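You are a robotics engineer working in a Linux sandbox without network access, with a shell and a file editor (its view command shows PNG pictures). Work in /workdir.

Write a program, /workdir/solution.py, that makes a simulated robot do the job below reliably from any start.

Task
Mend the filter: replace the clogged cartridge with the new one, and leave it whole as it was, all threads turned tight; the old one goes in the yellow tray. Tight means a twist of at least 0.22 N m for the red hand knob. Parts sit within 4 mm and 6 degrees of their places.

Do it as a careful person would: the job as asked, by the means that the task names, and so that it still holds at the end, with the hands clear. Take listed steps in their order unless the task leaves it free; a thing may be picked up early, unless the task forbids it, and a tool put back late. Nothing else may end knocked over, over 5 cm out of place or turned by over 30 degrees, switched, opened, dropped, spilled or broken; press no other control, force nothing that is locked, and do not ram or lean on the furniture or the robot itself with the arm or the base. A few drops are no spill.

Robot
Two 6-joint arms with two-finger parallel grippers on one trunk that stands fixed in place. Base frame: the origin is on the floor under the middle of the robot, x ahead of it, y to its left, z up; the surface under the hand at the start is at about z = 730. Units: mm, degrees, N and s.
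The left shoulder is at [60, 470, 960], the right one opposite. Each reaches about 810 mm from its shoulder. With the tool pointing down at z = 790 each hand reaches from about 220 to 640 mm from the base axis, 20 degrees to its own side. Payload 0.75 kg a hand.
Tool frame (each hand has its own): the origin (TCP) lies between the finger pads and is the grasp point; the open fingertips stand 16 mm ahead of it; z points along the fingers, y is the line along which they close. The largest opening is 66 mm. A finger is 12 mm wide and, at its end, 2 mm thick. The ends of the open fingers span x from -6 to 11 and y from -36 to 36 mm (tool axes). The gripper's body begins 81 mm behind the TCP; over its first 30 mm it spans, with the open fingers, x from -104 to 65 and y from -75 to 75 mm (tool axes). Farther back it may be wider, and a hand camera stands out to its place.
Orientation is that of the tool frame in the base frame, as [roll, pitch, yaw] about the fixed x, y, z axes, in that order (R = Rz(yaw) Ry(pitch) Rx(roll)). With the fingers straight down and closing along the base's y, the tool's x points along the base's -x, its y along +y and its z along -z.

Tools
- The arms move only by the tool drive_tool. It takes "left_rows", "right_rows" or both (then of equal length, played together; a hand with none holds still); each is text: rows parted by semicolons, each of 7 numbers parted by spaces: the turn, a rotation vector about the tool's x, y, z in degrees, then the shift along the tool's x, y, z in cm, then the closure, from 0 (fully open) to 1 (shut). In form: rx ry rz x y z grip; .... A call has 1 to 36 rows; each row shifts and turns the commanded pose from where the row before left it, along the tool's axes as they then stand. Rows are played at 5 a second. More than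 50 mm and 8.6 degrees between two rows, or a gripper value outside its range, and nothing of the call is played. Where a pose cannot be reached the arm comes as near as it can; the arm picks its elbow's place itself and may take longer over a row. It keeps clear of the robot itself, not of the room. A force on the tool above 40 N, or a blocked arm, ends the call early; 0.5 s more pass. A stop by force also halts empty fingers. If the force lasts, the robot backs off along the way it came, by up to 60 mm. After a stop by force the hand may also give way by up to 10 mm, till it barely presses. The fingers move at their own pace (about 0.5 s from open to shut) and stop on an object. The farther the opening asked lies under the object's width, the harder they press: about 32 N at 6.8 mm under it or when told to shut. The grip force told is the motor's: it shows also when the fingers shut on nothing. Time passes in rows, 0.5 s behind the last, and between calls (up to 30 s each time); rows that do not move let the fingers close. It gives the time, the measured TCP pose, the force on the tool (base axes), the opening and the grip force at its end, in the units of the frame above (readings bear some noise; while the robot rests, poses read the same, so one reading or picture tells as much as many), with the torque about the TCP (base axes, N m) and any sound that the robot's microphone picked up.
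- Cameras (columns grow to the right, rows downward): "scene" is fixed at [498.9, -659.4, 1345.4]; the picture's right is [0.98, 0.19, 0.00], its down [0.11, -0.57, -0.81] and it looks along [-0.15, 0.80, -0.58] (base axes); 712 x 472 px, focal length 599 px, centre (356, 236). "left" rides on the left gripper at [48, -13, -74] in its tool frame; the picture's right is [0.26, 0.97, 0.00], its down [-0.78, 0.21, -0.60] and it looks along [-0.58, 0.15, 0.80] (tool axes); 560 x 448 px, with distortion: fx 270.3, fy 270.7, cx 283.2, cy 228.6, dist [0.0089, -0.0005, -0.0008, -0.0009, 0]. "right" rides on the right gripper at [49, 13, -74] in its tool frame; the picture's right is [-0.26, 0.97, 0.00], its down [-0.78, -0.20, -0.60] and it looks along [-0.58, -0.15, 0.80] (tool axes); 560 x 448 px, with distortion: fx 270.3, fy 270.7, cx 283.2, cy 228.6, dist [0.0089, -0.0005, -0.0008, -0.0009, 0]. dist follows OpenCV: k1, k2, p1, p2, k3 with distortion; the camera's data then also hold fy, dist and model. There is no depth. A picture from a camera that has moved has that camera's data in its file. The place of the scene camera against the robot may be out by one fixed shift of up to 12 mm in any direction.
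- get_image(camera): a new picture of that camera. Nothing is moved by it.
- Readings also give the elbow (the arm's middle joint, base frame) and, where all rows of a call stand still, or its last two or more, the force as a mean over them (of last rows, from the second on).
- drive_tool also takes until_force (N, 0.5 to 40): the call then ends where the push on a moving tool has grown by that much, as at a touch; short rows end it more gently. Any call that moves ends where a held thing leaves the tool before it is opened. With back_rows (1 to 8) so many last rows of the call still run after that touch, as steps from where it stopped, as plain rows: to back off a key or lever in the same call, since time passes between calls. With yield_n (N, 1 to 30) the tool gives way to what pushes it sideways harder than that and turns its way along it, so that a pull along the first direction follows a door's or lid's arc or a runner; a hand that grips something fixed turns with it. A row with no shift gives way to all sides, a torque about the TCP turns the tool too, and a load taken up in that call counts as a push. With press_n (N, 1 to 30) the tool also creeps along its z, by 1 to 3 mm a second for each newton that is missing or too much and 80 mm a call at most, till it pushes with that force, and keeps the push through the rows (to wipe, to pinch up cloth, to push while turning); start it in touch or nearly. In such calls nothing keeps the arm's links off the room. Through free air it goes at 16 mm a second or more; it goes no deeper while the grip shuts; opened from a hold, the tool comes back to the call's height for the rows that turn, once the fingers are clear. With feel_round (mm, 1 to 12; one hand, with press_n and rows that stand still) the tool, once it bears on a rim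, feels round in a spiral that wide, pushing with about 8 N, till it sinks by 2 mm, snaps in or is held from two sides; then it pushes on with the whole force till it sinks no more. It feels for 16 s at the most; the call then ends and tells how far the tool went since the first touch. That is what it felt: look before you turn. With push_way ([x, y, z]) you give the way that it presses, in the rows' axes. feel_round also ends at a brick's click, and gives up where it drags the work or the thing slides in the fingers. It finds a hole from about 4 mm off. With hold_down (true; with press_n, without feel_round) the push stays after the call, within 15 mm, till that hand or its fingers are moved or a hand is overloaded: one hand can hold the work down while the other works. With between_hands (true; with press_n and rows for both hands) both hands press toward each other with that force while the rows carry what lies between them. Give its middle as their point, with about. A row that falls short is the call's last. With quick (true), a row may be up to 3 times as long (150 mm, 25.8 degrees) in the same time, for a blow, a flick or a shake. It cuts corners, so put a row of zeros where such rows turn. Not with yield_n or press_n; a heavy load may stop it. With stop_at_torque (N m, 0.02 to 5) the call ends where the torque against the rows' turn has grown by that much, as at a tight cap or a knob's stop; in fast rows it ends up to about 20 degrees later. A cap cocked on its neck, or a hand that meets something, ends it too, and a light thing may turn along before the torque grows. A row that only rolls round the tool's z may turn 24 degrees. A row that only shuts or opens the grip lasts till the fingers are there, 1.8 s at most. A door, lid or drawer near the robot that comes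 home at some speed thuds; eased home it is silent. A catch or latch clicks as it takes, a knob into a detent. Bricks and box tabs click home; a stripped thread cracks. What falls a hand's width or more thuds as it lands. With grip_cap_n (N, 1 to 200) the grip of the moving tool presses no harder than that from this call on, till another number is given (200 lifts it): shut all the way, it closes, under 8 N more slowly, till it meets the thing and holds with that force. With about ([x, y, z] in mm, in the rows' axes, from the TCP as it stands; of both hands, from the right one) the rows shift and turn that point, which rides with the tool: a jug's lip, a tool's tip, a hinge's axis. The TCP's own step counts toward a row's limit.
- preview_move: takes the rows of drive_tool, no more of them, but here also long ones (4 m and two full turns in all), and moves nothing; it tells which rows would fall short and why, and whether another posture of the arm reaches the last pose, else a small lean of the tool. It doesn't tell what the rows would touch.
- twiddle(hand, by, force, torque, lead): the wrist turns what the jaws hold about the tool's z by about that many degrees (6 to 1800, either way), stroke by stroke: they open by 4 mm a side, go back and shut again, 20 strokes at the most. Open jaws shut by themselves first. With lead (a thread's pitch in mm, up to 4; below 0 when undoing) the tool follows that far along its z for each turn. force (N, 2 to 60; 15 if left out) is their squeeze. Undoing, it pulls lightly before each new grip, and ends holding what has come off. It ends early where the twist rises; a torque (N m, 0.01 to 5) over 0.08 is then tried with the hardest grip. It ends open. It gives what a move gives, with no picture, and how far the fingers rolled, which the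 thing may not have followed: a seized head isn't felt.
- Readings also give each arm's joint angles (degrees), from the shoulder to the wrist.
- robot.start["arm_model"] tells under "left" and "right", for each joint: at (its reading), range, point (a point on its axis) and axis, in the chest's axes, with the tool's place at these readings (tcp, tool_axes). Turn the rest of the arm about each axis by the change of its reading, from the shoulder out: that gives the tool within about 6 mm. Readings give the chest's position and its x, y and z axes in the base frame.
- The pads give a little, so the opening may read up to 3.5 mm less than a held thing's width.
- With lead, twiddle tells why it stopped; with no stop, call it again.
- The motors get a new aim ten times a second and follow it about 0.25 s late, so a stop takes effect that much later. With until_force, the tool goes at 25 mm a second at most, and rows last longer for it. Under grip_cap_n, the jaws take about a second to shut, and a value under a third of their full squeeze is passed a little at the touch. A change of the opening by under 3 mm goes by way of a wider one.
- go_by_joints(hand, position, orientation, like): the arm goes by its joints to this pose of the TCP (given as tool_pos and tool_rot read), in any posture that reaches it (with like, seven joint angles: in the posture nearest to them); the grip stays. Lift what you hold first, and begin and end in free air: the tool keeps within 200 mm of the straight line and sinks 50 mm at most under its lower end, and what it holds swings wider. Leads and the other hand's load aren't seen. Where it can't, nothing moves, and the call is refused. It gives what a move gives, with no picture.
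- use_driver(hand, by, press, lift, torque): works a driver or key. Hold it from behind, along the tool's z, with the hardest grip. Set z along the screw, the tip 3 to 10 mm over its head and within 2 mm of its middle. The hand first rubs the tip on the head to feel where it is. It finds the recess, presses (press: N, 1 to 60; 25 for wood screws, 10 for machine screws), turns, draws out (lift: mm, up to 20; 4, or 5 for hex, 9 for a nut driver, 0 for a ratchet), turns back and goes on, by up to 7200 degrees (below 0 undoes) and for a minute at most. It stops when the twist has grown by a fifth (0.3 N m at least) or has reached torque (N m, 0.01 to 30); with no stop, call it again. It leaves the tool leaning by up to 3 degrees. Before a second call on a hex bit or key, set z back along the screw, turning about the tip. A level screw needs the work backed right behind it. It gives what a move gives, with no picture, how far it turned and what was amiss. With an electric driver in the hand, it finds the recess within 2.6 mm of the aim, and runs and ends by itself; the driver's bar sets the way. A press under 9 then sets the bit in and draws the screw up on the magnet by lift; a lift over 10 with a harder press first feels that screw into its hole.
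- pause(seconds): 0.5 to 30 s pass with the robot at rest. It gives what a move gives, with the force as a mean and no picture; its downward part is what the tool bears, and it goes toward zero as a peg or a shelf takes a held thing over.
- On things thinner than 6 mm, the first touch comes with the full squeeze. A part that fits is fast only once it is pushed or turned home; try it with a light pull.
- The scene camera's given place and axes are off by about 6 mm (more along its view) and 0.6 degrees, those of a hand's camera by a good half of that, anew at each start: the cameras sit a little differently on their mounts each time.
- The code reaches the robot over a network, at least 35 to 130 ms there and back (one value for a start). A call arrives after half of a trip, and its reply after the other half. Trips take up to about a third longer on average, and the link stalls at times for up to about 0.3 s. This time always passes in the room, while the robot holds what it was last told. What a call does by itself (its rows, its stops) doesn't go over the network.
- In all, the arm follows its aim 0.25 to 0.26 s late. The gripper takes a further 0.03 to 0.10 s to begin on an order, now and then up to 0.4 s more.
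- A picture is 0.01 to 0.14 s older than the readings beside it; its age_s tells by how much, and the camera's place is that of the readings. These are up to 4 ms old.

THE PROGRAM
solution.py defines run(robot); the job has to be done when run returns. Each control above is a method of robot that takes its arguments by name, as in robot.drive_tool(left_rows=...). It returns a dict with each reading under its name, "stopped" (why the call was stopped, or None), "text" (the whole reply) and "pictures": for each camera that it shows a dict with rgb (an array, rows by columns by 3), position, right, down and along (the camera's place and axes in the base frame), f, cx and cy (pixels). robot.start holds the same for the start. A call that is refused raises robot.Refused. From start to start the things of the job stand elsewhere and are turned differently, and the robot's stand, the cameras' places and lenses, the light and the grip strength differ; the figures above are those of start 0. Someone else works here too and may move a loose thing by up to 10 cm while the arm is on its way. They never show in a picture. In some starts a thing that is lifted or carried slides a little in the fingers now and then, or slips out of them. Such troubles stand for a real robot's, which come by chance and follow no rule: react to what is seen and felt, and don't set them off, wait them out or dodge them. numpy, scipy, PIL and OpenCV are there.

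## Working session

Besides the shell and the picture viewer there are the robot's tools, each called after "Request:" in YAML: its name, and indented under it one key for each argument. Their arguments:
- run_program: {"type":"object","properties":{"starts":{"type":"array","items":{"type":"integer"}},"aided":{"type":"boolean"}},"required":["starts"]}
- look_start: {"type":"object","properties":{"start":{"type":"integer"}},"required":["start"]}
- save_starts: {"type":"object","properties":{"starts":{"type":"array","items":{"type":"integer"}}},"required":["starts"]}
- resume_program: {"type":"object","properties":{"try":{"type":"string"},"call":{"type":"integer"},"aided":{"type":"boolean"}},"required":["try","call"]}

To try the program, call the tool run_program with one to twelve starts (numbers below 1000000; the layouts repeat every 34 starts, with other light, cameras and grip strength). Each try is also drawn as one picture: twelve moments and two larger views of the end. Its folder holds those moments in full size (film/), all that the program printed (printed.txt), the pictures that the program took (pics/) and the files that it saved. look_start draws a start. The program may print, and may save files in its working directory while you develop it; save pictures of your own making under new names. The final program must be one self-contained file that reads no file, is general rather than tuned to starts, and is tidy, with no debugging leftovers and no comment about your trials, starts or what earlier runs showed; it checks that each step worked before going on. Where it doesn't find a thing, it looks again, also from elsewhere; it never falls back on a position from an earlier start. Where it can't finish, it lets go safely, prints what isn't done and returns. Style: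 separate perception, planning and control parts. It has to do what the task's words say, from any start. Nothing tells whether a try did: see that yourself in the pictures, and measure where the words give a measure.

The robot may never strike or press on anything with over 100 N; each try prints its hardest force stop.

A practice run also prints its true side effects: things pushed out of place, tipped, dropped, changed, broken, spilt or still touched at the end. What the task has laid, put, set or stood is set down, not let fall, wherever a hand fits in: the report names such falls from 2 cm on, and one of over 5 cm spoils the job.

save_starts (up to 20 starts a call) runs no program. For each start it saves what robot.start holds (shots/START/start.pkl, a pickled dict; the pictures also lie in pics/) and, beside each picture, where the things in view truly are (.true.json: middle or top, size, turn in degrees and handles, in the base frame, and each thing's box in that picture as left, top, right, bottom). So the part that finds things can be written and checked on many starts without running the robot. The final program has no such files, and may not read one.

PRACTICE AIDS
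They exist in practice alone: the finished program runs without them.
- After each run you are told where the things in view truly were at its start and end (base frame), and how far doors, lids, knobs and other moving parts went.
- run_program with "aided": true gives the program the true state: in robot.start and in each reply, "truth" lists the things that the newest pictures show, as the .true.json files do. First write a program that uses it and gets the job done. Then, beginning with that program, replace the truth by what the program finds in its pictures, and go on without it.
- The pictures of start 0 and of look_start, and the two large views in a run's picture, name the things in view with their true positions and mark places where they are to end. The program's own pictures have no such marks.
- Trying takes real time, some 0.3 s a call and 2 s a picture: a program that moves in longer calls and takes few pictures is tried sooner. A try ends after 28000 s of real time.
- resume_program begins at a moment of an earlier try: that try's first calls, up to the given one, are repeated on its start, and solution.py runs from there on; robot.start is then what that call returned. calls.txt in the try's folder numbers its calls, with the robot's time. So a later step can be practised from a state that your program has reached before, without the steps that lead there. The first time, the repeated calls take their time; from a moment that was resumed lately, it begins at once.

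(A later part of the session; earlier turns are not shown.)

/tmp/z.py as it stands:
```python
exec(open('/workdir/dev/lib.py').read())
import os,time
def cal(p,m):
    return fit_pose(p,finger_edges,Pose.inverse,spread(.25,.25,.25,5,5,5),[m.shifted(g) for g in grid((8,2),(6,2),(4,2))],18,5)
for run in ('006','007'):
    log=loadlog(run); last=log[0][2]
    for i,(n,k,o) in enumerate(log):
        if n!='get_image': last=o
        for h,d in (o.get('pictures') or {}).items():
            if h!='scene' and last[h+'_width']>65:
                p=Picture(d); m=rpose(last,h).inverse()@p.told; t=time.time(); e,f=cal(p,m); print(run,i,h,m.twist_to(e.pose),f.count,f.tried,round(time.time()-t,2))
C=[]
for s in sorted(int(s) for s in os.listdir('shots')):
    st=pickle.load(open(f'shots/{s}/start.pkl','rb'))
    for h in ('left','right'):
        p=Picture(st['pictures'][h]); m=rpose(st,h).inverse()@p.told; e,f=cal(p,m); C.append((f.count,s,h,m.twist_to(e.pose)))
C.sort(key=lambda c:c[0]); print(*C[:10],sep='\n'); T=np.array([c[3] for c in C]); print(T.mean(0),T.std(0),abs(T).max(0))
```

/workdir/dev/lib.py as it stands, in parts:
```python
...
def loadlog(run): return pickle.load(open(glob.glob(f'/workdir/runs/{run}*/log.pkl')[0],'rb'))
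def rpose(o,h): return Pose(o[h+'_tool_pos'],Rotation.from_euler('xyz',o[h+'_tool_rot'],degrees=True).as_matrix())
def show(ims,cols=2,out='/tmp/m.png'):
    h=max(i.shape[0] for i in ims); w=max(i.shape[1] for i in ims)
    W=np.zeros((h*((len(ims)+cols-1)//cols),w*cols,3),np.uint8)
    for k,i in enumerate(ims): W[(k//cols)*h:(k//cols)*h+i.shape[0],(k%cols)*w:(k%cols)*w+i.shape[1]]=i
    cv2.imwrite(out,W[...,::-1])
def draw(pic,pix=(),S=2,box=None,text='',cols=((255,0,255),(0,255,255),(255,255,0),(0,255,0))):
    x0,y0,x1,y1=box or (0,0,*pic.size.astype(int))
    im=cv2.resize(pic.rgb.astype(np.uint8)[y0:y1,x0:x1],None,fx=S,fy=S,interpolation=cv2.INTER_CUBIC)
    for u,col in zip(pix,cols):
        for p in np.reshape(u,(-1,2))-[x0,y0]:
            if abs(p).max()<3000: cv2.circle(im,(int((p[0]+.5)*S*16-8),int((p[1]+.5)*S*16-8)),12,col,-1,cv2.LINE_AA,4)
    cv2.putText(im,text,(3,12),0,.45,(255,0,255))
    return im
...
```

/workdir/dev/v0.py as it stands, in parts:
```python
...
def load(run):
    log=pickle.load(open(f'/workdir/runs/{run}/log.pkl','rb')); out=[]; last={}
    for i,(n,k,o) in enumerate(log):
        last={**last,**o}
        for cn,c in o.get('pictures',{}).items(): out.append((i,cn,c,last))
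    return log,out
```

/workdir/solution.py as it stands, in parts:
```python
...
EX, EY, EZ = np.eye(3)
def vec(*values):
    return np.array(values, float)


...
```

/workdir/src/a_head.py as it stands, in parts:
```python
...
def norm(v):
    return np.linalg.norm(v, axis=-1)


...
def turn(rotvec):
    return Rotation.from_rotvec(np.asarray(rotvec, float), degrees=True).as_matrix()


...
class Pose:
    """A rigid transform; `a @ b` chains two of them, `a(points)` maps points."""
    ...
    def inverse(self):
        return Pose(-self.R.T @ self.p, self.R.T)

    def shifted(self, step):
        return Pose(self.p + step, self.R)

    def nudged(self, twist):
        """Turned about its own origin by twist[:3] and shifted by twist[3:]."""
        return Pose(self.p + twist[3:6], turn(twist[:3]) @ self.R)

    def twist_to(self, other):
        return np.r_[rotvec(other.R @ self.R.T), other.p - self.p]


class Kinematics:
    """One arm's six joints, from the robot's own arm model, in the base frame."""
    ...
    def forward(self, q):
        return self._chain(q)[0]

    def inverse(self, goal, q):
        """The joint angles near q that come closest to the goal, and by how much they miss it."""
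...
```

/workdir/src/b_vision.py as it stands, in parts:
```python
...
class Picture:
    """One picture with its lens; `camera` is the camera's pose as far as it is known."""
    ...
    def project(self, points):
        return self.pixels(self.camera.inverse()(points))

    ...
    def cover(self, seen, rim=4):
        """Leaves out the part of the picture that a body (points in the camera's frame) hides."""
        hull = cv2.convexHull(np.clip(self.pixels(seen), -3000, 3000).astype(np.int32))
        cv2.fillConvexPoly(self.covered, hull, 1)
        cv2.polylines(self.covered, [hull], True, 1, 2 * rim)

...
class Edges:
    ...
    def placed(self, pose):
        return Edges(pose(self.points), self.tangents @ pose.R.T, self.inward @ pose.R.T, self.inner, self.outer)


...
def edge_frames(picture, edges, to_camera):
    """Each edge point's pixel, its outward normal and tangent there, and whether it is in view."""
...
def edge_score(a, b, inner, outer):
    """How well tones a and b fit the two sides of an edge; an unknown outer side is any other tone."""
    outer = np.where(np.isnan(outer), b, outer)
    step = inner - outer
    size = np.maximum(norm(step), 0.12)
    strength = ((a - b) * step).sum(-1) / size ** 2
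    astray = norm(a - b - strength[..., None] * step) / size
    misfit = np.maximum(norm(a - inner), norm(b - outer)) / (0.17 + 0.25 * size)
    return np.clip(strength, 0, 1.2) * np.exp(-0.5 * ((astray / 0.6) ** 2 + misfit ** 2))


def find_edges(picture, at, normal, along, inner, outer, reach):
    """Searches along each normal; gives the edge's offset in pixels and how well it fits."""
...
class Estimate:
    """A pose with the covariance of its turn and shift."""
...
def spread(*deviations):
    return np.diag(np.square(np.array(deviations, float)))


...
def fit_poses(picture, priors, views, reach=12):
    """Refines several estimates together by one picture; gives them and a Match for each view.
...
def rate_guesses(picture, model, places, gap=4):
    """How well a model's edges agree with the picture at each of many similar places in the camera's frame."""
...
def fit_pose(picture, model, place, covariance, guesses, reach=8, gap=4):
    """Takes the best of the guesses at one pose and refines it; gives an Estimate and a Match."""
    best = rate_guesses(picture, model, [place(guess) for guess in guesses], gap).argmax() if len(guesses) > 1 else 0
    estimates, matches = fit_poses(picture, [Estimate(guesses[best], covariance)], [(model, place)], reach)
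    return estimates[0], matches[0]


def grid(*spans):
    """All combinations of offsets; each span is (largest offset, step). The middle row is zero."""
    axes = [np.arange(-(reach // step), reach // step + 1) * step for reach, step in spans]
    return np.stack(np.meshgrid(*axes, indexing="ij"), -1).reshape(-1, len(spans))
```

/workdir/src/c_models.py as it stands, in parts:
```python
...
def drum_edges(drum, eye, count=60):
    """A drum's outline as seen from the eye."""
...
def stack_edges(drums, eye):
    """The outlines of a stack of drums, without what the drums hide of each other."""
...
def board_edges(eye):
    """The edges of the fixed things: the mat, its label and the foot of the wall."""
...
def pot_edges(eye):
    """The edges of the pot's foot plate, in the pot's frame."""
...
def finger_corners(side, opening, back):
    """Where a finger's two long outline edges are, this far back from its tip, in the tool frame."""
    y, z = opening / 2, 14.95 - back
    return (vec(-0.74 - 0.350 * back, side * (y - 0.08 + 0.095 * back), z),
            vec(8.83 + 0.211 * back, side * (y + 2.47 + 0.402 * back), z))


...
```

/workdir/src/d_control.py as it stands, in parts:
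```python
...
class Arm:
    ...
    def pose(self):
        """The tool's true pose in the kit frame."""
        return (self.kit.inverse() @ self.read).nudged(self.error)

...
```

View /tmp/m.png

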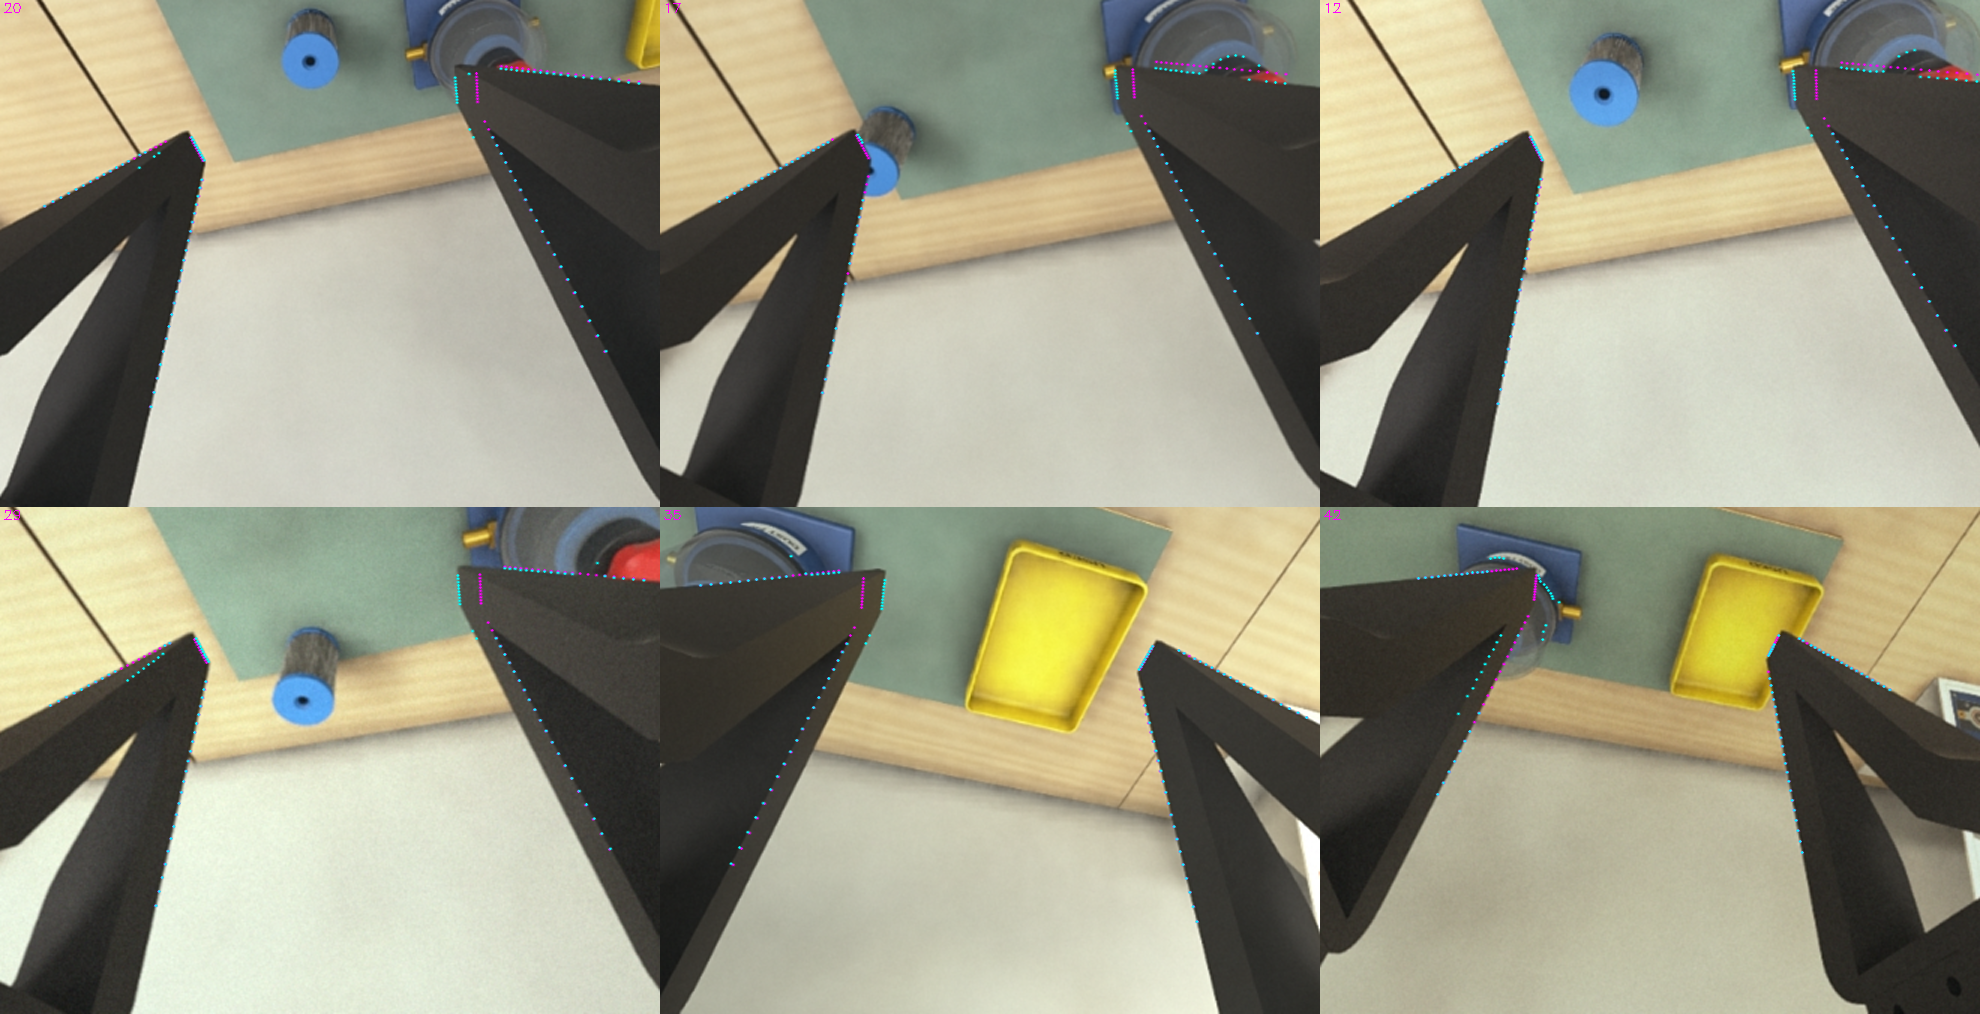

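```bash
cd /workdir; python3 - <<'E'
s=open('src/b_vision.py').read()
s=s.replace('''    outer = np.where(np.isnan(outer), b, outer)
    step = inner - outer
    size = np.maximum(norm(step), 0.12)
''','''    least = np.where(np.isnan(outer[..., 0]), 0.26, 0.12)
    outer = np.where(np.isnan(outer), b, outer)
    step = inner - outer
    size = np.maximum(norm(step), least)
''')
open('src/b_vision.py','w').write(s)
E
python3 /tmp/z.py | awk 'NR>31'
cat > dev/shape.py <<'E'
exec(open('/workdir/dev/lib.py').read())
from scipy.optimize import least_squares
def calib(p,m): return fit_pose(p,finger_edges,Pose.inverse,spread(.25,.25,.25,5,5,5),[m.shifted(g) for g in grid((8,2),(6,2),(4,2))],18,5)[0].pose
def mask(p,m,w):
    for s in (-1,1):
        pts=np.array([*finger_corners(s,w,0),*finger_corners(s,w,62),finger_corners(s,w,78)[0]]); p.cover(m.inverse()(pts))
def views(run,P0,hi=999):
    log=loadlog(run); last=st=log[0][2]; M={h:calib(Picture(st['pictures'][h]),rpose(st,h).inverse()@Picture(st['pictures'][h]).told) for h in ('left','right')}
    out=[]; err={h:np.zeros(6) for h in M}
    for i,(n,k,o) in enumerate(log[:hi]):
        if n!='get_image': last=o
        for h,d in (o.get('pictures') or {}).items():
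            if h=='scene': continue
            p=Picture(d); m=M[h]; mask(p,m,last[h+'_width']); rd=rpose(last,h).shifted(-P0); g=rd.nudged(err[h]); ax=(g@m).R
            pl=lambda t,*a:(t@m).inverse()
            gs=[g.nudged(np.r_[ax@a,0,0,0]) for a in grid((5,1),(5,1),(4,2))]
            g=gs[rate_guesses(p,lambda e:board_edges(e)+pot_edges(e-742*EZ).placed(Pose(742*EZ)),[pl(x) for x in gs]).argmax()]
            es,ms=fit_poses(p,[Estimate(g,spread(2,2,2,5,5,5)),Estimate(Pose((0,0,742)),spread(.01,.01,.3,.3,.3,.01))],[(board_edges,pl),(pot_edges,lambda t,q:pl(t)@q)])
            p.camera=es[0].pose@m; p.tool=es[0].pose; p.tag=(run,i,h); p.truth={t['name']:t for t in o['truth'] if 'centre' in t}; p.ms=ms; p.w=last[h+'_width']; p.cov=es[0].covariance; p.pot=es[1].pose; p.mount=m
            if ms[0].count>40: err[h]=rd.twist_to(es[0].pose); p.err=err[h]; out.append(p)
    return out
if __name__=='__main__':
    V=views('005',vec(420,150,0))+views('006',vec(420,150,0),50)+views('007',vec(420,150,0),60)
    for p in V: print(p.tag,p.tool.p,p.err,[(m.count,m.tried) for m in p.ms],np.sqrt(np.diag(p.cov)))
    pickle.dump(V,open('/tmp/V.pkl','wb'))
E
python3 dev/shape.py
```

```text
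(89, 42, 'left', array([ 0.15, -0.1 , -0.12,  5.57, -1.67, -9.82]))
(90, 24, 'left', array([ 0.13, -0.06, -0.1 , -5.51,  0.83,  4.12]))
(91, 9, 'left', array([ 0.09,  0.17, -0.01,  2.74,  1.23,  0.02]))
(91, 17, 'left', array([ 0.13,  0.17, -0.09, -0.93,  1.17,  1.27]))
(93, 8, 'left', array([ 0.16, -0.07, -0.2 ,  1.1 ,  0.62,  1.38]))
(93, 16, 'left', array([-0.03, -0.05, -0.01,  4.74, -0.96, -3.37]))
(93, 19, 'right', array([ 0.15, -0.1 ,  0.12, -1.15, -1.91, -2.91]))
(94, 38, 'left', array([-0.09, -0.01, -0.04,  0.38,  1.21, -1.27]))
(95, 9, 'right', array([-0.11,  0.1 ,  0.05,  0.76,  1.36, -1.66]))
(96, 5, 'left', array([ 0.13, -0.07, -0.15, -5.2 , -3.18,  2.1 ]))
[ 0.04 -0.01 -0.01  0.07 -0.25 -0.39] [0.15 0.09 0.21 3.16 1.99 3.42] [0.44 0.21 0.51 9.47 5.16 9.82]
('005', 0, 'right') [-134.8  -186.08 1078.38] [ 1.06 -0.4   2.42 -2.6   3.32 -1.52] [(211, 222), (43, 43)] [0.19 0.14 0.07 0.8  1.39 0.7 ]
('005', 0, 'left') [ -84.68  191.85 1071.49] [ 2.26 -2.25  0.44  0.52 -1.35 -0.81] [(87, 140), (61, 66)] [0.2  0.2  0.09 1.12 1.36 0.89]
('005', 7, 'left') [ -85.25  192.05 1074.57] [ 2.21 -2.19  0.46  0.65 -1.25 -0.43] [(90, 142), (61, 66)] [0.2  0.19 0.09 1.12 1.38 0.87]
('005', 10, 'left') [-80.36   2.66 998.65] [ 0.85 -2.62  0.02  0.74 -3.14 -0.25] [(153, 181), (53, 59)] [0.1  0.13 0.05 0.56 0.6  0.51]
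('005', 12, 'left') [-43.24  -3.9  999.6 ] [ 0.98 -2.57  0.1   0.46 -3.3  -0.4 ] [(95, 139), (48, 54)] [0.14 0.2  0.07 0.94 0.76 0.7 ]
('005', 14, 'left') [ -2.88  -3.37 997.45] [ 1.21 -2.73  0.28 -0.08 -3.37 -1.15] [(94, 129), (31, 34)] [0.55 0.26 0.28 1.15 2.41 0.98]
('005', 16, 'left') [  1.49  -6.77 944.97] [ 1.16 -2.59 -0.16 -0.01 -3.67 -1.03] [(50, 85), (27, 28)] [0.52 0.25 0.32 0.9  1.78 0.97]
('005', 18, 'left') [-57.32  -6.11 926.46] [ 0.84 -2.53 -0.41  0.38 -3.91 -0.44] [(95, 113), (53, 57)] [0.19 0.14 0.06 0.49 0.69 0.61]
('005', 20, 'left') [-58.82  53.55 929.59] [ 1.06 -2.38 -0.63  1.08 -2.75 -0.71] [(103, 129), (53, 62)] [0.13 0.12 0.06 0.42 0.54 0.5 ]
('005', 22, 'left') [-60.03 -63.34 939.92] [ 0.67 -2.56 -0.15  0.47 -5.54 -0.28] [(123, 135), (58, 63)] [0.11 0.13 0.07 0.48 0.65 0.41]
('005', 24, 'left') [-102.21   -4.34  888.06] [ 0.4  -2.42 -0.88  0.29 -4.04 -0.64] [(122, 133), (47, 52)] [0.15 0.12 0.06 0.26 0.49 0.53]
('005', 28, 'left') [ -0.61  -2.76 959.62] [ 0.88 -2.65 -0.24 -0.01 -3.06 -1.18] [(125, 125), (25, 28)] [0.14 0.17 0.1  0.69 0.64 0.61]
('005', 30, 'left') [ -0.48  -3.16 960.  ] [ 0.85 -2.64 -0.15 -0.98 -3.16 -0.5 ] [(160, 177), (25, 29)] [0.09 0.13 0.08 0.62 0.5  0.3 ]
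('005', 32, 'left') [ -0.1   -3.44 958.92] [ 1.28 -2.57  0.02 -0.2  -3.24 -0.48] [(168, 183), (23, 27)] [0.1  0.14 0.06 0.65 0.47 0.32]
('005', 34, 'left') [  0.05  -2.98 958.95] [ 1.16 -2.49 -0.08 -0.55 -2.48 -0.45] [(148, 184), (29, 35)] [0.13 0.15 0.06 0.73 0.58 0.31]
('006', 0, 'right') [-134.81 -186.08 1078.38] [ 1.06 -0.4   2.42 -2.61  3.32 -1.52] [(212, 222), (43, 43)] [0.19 0.14 0.07 0.8  1.38 0.7 ]
('006', 0, 'left') [ -84.68  191.84 1071.49] [ 2.26 -2.25  0.44  0.52 -1.36 -0.81] [(87, 140), (61, 66)] [0.2  0.2  0.09 1.12 1.36 0.89]
('006', 2, 'right') [-130.15 -330.98 1038.3 ] [ 1.12 -0.38  2.2  -2.15  1.72 -0.8 ] [(137, 142), (28, 28)] [0.28 0.21 0.09 1.01 1.55 1.55]
('006', 4, 'right') [-129.76 -331.35 1038.51] [ 1.1  -0.38  2.16 -2.06  1.85 -0.69] [(130, 130), (33, 33)] [0.3  0.25 0.09 1.18 1.62 1.7 ]
('006', 6, 'right') [-129.8  -331.4  1038.72] [ 1.08 -0.46  2.25 -2.    1.8  -0.58] [(121, 121), (47, 47)] [0.26 0.24 0.09 1.18 1.46 1.6 ]
('006', 8, 'right') [-129.47 -331.23 1039.39] [ 1.02 -0.28  2.24 -1.67  2.17 -0.01] [(101, 118), (48, 48)] [0.27 0.25 0.09 1.24 1.48 1.64]
('006', 10, 'right') [-129.6  -331.61 1039.11] [ 1.09 -0.33  2.24 -1.8   1.89 -0.39] [(107, 121), (48, 48)] [0.29 0.18 0.1  0.97 1.6  1.55]
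('006', 12, 'right') [-129.88 -331.88 1038.78] [ 1.15 -0.39  2.22 -2.08  1.72 -0.82] [(137, 141), (29, 29)] [0.28 0.21 0.09 1.02 1.55 1.56]
('006', 14, 'left') [-68.36  -4.78 995.91] [ 0.89 -2.61  0.07  0.74 -3.58 -0.29] [(133, 167), (53, 59)] [0.1  0.14 0.05 0.64 0.62 0.55]
('006', 16, 'left') [-68.4   -4.87 996.21] [ 0.85 -2.59  0.06  0.7  -3.77 -0.29] [(120, 162), (53, 59)] [0.1  0.15 0.05 0.68 0.63 0.55]
('006', 18, 'left') [-68.18  -5.31 996.68] [ 0.89 -2.57  0.05  0.52 -3.81 -0.02] [(117, 161), (52, 59)] [0.1  0.17 0.05 0.74 0.63 0.55]
('006', 20, 'left') [-68.34  -5.42 996.62] [ 0.87 -2.63  0.05  0.36 -3.72 -0.18] [(117, 171), (52, 59)] [0.11 0.19 0.05 0.85 0.64 0.56]
('006', 22, 'left') [-68.53  -5.53 996.6 ] [ 0.86 -2.7   0.04  0.07 -3.63 -0.3 ] [(128, 189), (52, 59)] [0.15 0.25 0.05 1.13 0.79 0.6 ]
('006', 24, 'left') [-68.06  -5.72 996.83] [ 0.84 -2.62  0.04  0.54 -3.72 -0.17] [(133, 167), (53, 59)] [0.1  0.15 0.05 0.65 0.64 0.57]
('006', 26, 'left') [ -2.15   5.65 956.69] [ 1.07 -2.56 -0.12 -0.85 -2.65 -1.11] [(167, 184), (31, 40)] [0.08 0.13 0.06 0.6  0.46 0.29]
('006', 28, 'left') [  2.95  -1.82 959.48] [ 0.99 -2.62 -0.17 -0.35 -2.82 -1.12] [(136, 137), (25, 26)] [0.12 0.15 0.08 0.64 0.52 0.5 ]
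('006', 30, 'left') [  1.81   3.87 957.03] [ 1.27 -2.65 -0.04 -0.09 -2.93 -1.47] [(53, 85), (35, 36)] [0.47 0.25 0.27 0.96 1.73 0.93]
('006', 32, 'left') [  1.09  -0.27 955.14] [ 1.29 -2.51 -0.01 -0.61 -2.97 -0.86] [(165, 181), (24, 29)] [0.1  0.14 0.06 0.65 0.46 0.3 ]
('006', 34, 'left') [  0.26   5.6  959.07] [ 1.25 -2.36 -0.08 -0.44 -1.8  -0.73] [(141, 178), (19, 26)] [0.13 0.15 0.06 0.73 0.62 0.3 ]
('006', 39, 'left') [-51.38  -0.66 939.53] [ 1.   -2.42 -0.29  0.32 -3.36 -0.97] [(99, 116), (47, 53)] [0.19 0.16 0.06 0.58 0.73 0.64]
('006', 44, 'left') [ -0.61   0.84 934.63] [ 1.27 -2.55 -0.21  0.09 -3.56 -1.17] [(43, 65), (37, 38)] [0.42 0.23 0.27 0.82 1.44 0.87]
('007', 0, 'right') [-134.81 -186.08 1078.38] [ 1.06 -0.4   2.42 -2.61  3.32 -1.52] [(212, 222), (43, 43)] [0.19 0.14 0.07 0.8  1.38 0.7 ]
('007', 0, 'left') [ -84.68  191.84 1071.49] [ 2.26 -2.25  0.44  0.52 -1.36 -0.81] [(87, 140), (61, 66)] [0.2  0.2  0.09 1.12 1.36 0.89]
('007', 3, 'left') [-68.42   0.34 992.94] [ 0.96 -2.58  0.03  0.88 -3.76 -0.16] [(131, 164), (51, 58)] [0.17 0.16 0.05 0.67 0.79 0.83]
('007', 5, 'left') [-49.32  -1.49 940.37] [ 1.04 -2.44 -0.35  0.38 -3.69 -0.93] [(97, 115), (49, 54)] [0.19 0.16 0.06 0.59 0.73 0.65]
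('007', 47, 'left') [  0.27   0.77 889.35] [ 1.13 -1.98 -0.52  0.17 -2.93 -1.05] [(87, 102), (20, 24)] [0.13 0.4  0.09 1.34 0.51 0.44]
('007', 59, 'left') [  0.89  -0.38 890.3 ] [ 1.08 -1.89 -0.54  0.39 -3.08 -1.2 ] [(88, 101), (23, 27)] [0.13 0.4  0.09 1.35 0.51 0.45]
```

```bash
cd /workdir; cat > /tmp/z.py <<'E'
exec(open('/workdir/dev/shape.py').read().split("if __name__")[0])
V=pickle.load(open('/tmp/V.pkl','rb'))
V=[p for p in V if p.tag[0]!='007' or p.tag[1]<10]
def shapefit(make,P,views,reach=(5,3,2,2)):
    # make(P,eye)->Edges in kit frame
    P=np.array(P,float); P0=P.copy()
    for r in reach:
        obs=[]
        for p in views:
            E=make(P,p.camera.p,p); at,n,al,sh=edge_frames(p,E,p.camera.inverse())
            if sh.sum()<10: continue
            off,sc=find_edges(p,at,n,al,E.inner,E.outer,r); ok=sh&(sc>.3)
            J=[]
            for k in range(len(P)):
                d=np.zeros(len(P)); d[k]=1e-4; E2=make(P+d,p.camera.p,p)
                if len(E2)!=len(E): break
                J.append(((p.project(E2.points)-at)*n).sum(1)/1e-4)
            else: obs.append((p,np.array(J).T[ok],off[ok],sh.sum()))
        J=np.vstack([o[1] for o in obs]); y=np.concatenate([o[2] for o in obs])
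        s=least_squares(lambda x:np.r_[J@x-y,(P+x-P0)*.05],np.zeros(len(P)),loss='cauchy',f_scale=r/5); P+=s.x
        print(P,'n',len(y),'med',np.median(abs(J@s.x-y)).round(2))
    return P
def knob(P,eye,p=None):
    T=Pose((P[5],P[6],873),turn(EZ*P[4])); return drum_edges(Drum(P[0],P[1],P[2],'knob',P[3]),T.inverse()(eye)).placed(T)
best=max(range(0,72,6),key=lambda y:sum(rate_guesses(p,lambda e:knob((20,10,22,3.5,y,0,0),e),[p.camera.inverse()],2)[0] for p in V)); print(best)
PK=shapefit(knob,(20,10,22,3.5,best,0,0),V)
def neck(P,eye,p=None):
    T=Pose((P[3],P[4],796)); E=stack_edges([Drum(P[0],P[1],P[2],'neck'),Drum(21,86,101,None)],T.inverse()(eye)); return E.placed(T)
PN=shapefit(neck,(20,57,76,0,0),V)
def cart(P,eye,p=None):
    T=Pose((P[4],P[5],742)); E=stack_edges([Drum(P[0],P[1],P[2],'cap'),Drum(P[0],P[3],85-P[1],'cap'),Drum(25,4,81,None)],T.inverse()(eye)); return E.placed(T)
PC=shapefit(cart,(27,0.3,4,81,50,-204),V)
ims=[]
for p in [V[i] for i in (6,7,9,10,12,-3)]:
    c=p.project(vec(0,0,880)).astype(int); c=np.clip(c,70,[490,378])
    ims.append(draw(p,[p.project(knob(PK,p.camera.p).points),p.project(neck(PN,p.camera.p).points)],S=4,box=(c[0]-70,c[1]-70,c[0]+70,c[1]+70)))
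for p in [V[i] for i in (0,9,17)]:
    c=p.project(vec(50,-204,790)).astype(int); c=np.clip(c,70,[490,378])
    ims.append(draw(p,[p.project(cart(PC,p.camera.p).points)],S=4,box=(c[0]-70,c[1]-70,c[0]+70,c[1]+70)))
show(ims,3)
E
python3 /tmp/z.py
```

```text
0
[19.53  9.83 21.72  3.3   0.5  -1.1  -0.11] n 1546 med 0.39
[19.7  10.02 21.38  3.15  0.57 -1.09 -0.25] n 1614 med 0.31
[19.79 10.12 21.15  3.07  0.44 -1.05 -0.33] n 1674 med 0.25
[19.81 10.14 21.13  3.07  0.39 -1.05 -0.34] n 1676 med 0.24
[19.79 57.68 76.38 -0.96 -0.27] n 1001 med 0.22
[19.75 57.63 76.63 -0.98 -0.31] n 971 med 0.21
[19.72 57.58 76.35 -1.   -0.32] n 965 med 0.19
[19.72 57.57 76.85 -1.01 -0.32] n 967 med 0.19
[  26.65    0.28    4.     78.4    49.68 -204.23] n 1117 med 0.14
[  26.73    0.39    4.     78.39   49.71 -204.23] n 1139 med 0.14
[  26.76    0.41    4.     78.42   49.71 -204.25] n 1138 med 0.14
[  26.76    0.42    4.     78.43   49.71 -204.25] n 1138 med 0.14
```

View /tmp/m.png

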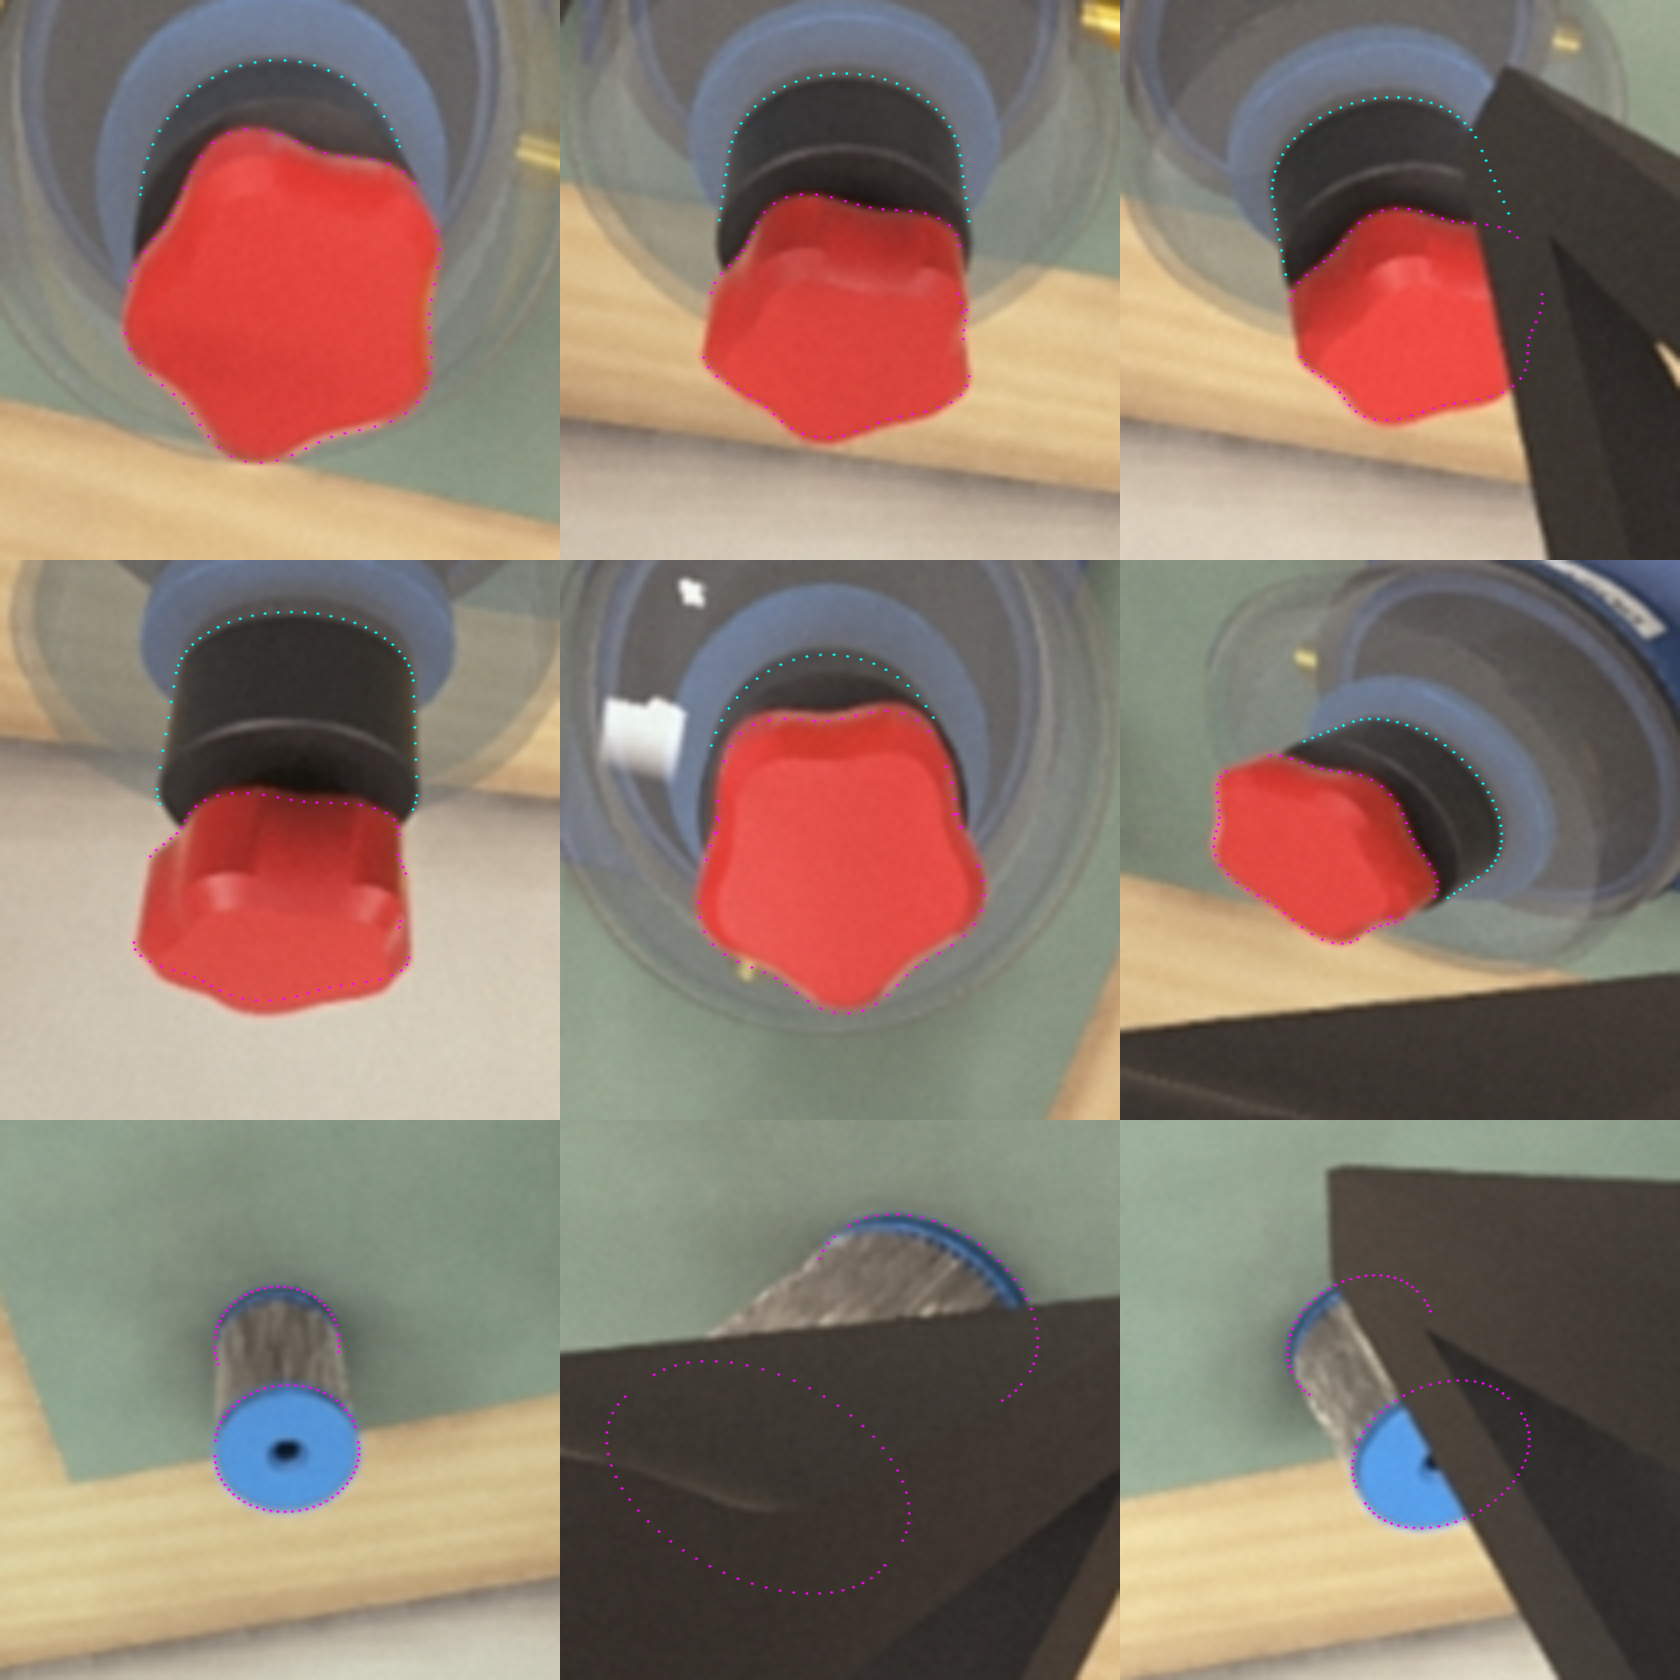

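```bash
cd /workdir; cat > /tmp/z.py <<'E'
exec(open('/workdir/dev/lib.py').read())
log=loadlog('007'); last=log[0][2]; m0=None; K=Kinematics(last,'left')
for i,(n,k,o) in enumerate(log):
    if n!='get_image': last=o
    d=(o.get('pictures') or {}).get('left')
    if d:
        p=Picture(d); m=rpose(last,'left').inverse()@p.told; m0=m0 or m
        F=K.forward(np.array(last['left_joint angles'])[K.joints])
        print(i,m0.twist_to(m),'fk',F.twist_to(rpose(last,'left')),d.get('age_s'))
print({k:v for k,v in d.items() if k!='rgb'}); print(o.keys()); print(log[46][2]['text']); print(log[0][2]['arm_model']['left'])
E
python3 /tmp/z.py
```

```text
0 [0. 0. 0. 0. 0. 0.] fk [-0.    0.09  0.04 -0.17  0.29 -0.11] 0.042
3 [ 0.    0.04 -0.09 -0.14 -0.14 -0.12] fk [-0.06 -0.04 -0.13  0.15 -0.26 -0.38] 0.023
5 [ 0.04  0.03 -0.01  0.09  0.04  0.11] fk [ 0.04  0.09  0.06  0.11  0.18 -0.27] 0.03
18 [ 0.09 -0.   -0.06  0.02  0.34 -0.08] fk [ 0.05  0.01 -0.07 -0.06 -0.28 -0.2 ] 0.025
47 [-0.05  0.   -0.13 -0.52  1.01 -0.08] fk [ 0.07 -0.02 -0.02  0.44  0.21 -0.3 ] 0.031
59 [-0.04  0.02 -0.09 -0.26  0.88 -0.1 ] fk [ 0.09  0.03 -0.08  0.09  0.23 -0.22] 0.048
71 [-0.   -0.04 -0.03 -0.22  1.22  0.29] fk [ 0.02  0.03 -0.08 -0.02 -0.35 -0.37] 0.042
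83 [-0.06  0.03 -0.1  -0.44  0.61  0.13] fk [ 0.08  0.03 -0.09 -0.04 -0.13 -0.53] 0.043
95 [ 0.02  0.02 -0.09 -0.09  0.82 -0.01] fk [ 0.07  0.12  0.    0.04  0.02 -0.41] 0.033
105 [-0.03 -0.05 -0.06 -0.06  0.71  0.16] fk [-0.02  0.05 -0.05  0.    0.09 -0.31] 0.027
115 [ 0.   -0.06 -0.08 -0.35  1.09 -0.01] fk [ 0.03  0.03 -0.06  0.08 -0.2  -0.12] 0.028
123 [-0.02  0.01 -0.05 -0.15  0.72 -0.35] fk [ 0.08  0.04 -0.09 -0.12  0.16 -0.41] 0.041
125 [-0.05  0.03 -0.06 -0.56  0.78 -0.26] fk [ 0.07 -0.05 -0.1   0.02 -0.39 -0.11] 0.037
133 [ 0.02 -0.08  0.04 -0.69  0.27 -0.09] fk [-0.01  0.08  0.1   0.49  0.07 -0.08] 0.028
135 [ 0.1  -0.03 -0.09 -0.72 -0.27 -0.04] fk [-0.08 -0.04 -0.    0.67  0.16  0.17] 0.05
146 [-0.07 -0.04 -0.07 -0.12  0.52 -0.02] fk [ 0.05 -0.01  0.06  0.28  0.23 -0.36] 0.024
158 [-0.09 -0.01 -0.05 -0.1   1.09 -0.24] fk [ 0.06 -0.07 -0.07  0.33 -0.11 -0.44] 0.047
160 [-0.    0.02 -0.06 -0.23  0.83  0.25] fk [ 0.04 -0.01 -0.03  0.61  0.06  0.36] 0.038
167 [-0.03 -0.02 -0.05 -0.24  1.03  0.08] fk [-0.05 -0.05 -0.06  0.5  -0.35  0.42] 0.042
175 [-0.02 -0.03 -0.03  0.08  0.59  0.04] fk [-0.01  0.04  0.09 -0.09  0.39  0.04] 0.045
183 [ 0.    0.1   0.08  0.16  0.39 -0.44] fk [-0.02  0.04 -0.08  0.26 -0.2  -0.11] 0.031
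190 [-0.05 -0.06 -0.04 -0.23  1.   -0.01] fk [ 0.05  0.02 -0.03  0.07  0.21 -0.57] 0.046
192 [-0.    0.   -0.02 -0.5   0.81 -0.21] fk [-0.01  0.06 -0.05 -0.29 -0.41 -0.1 ] 0.031
194 [-0.05  0.02 -0.03  0.08  0.5  -0.05] fk [-0.1  -0.04  0.01  0.41 -0.3   0.54] 0.045Traceback (most recent call last):
  File "/tmp/z.py", line 10, in <module>
    print({k:v for k,v in d.items() if k!='rgb'}); print(o.keys()); print(log[46][2]['text']); print(log[0][2]['arm_model']['left'])
                          ^^^^^^^
AttributeError: 'NoneType' object has no attribute 'items'
```

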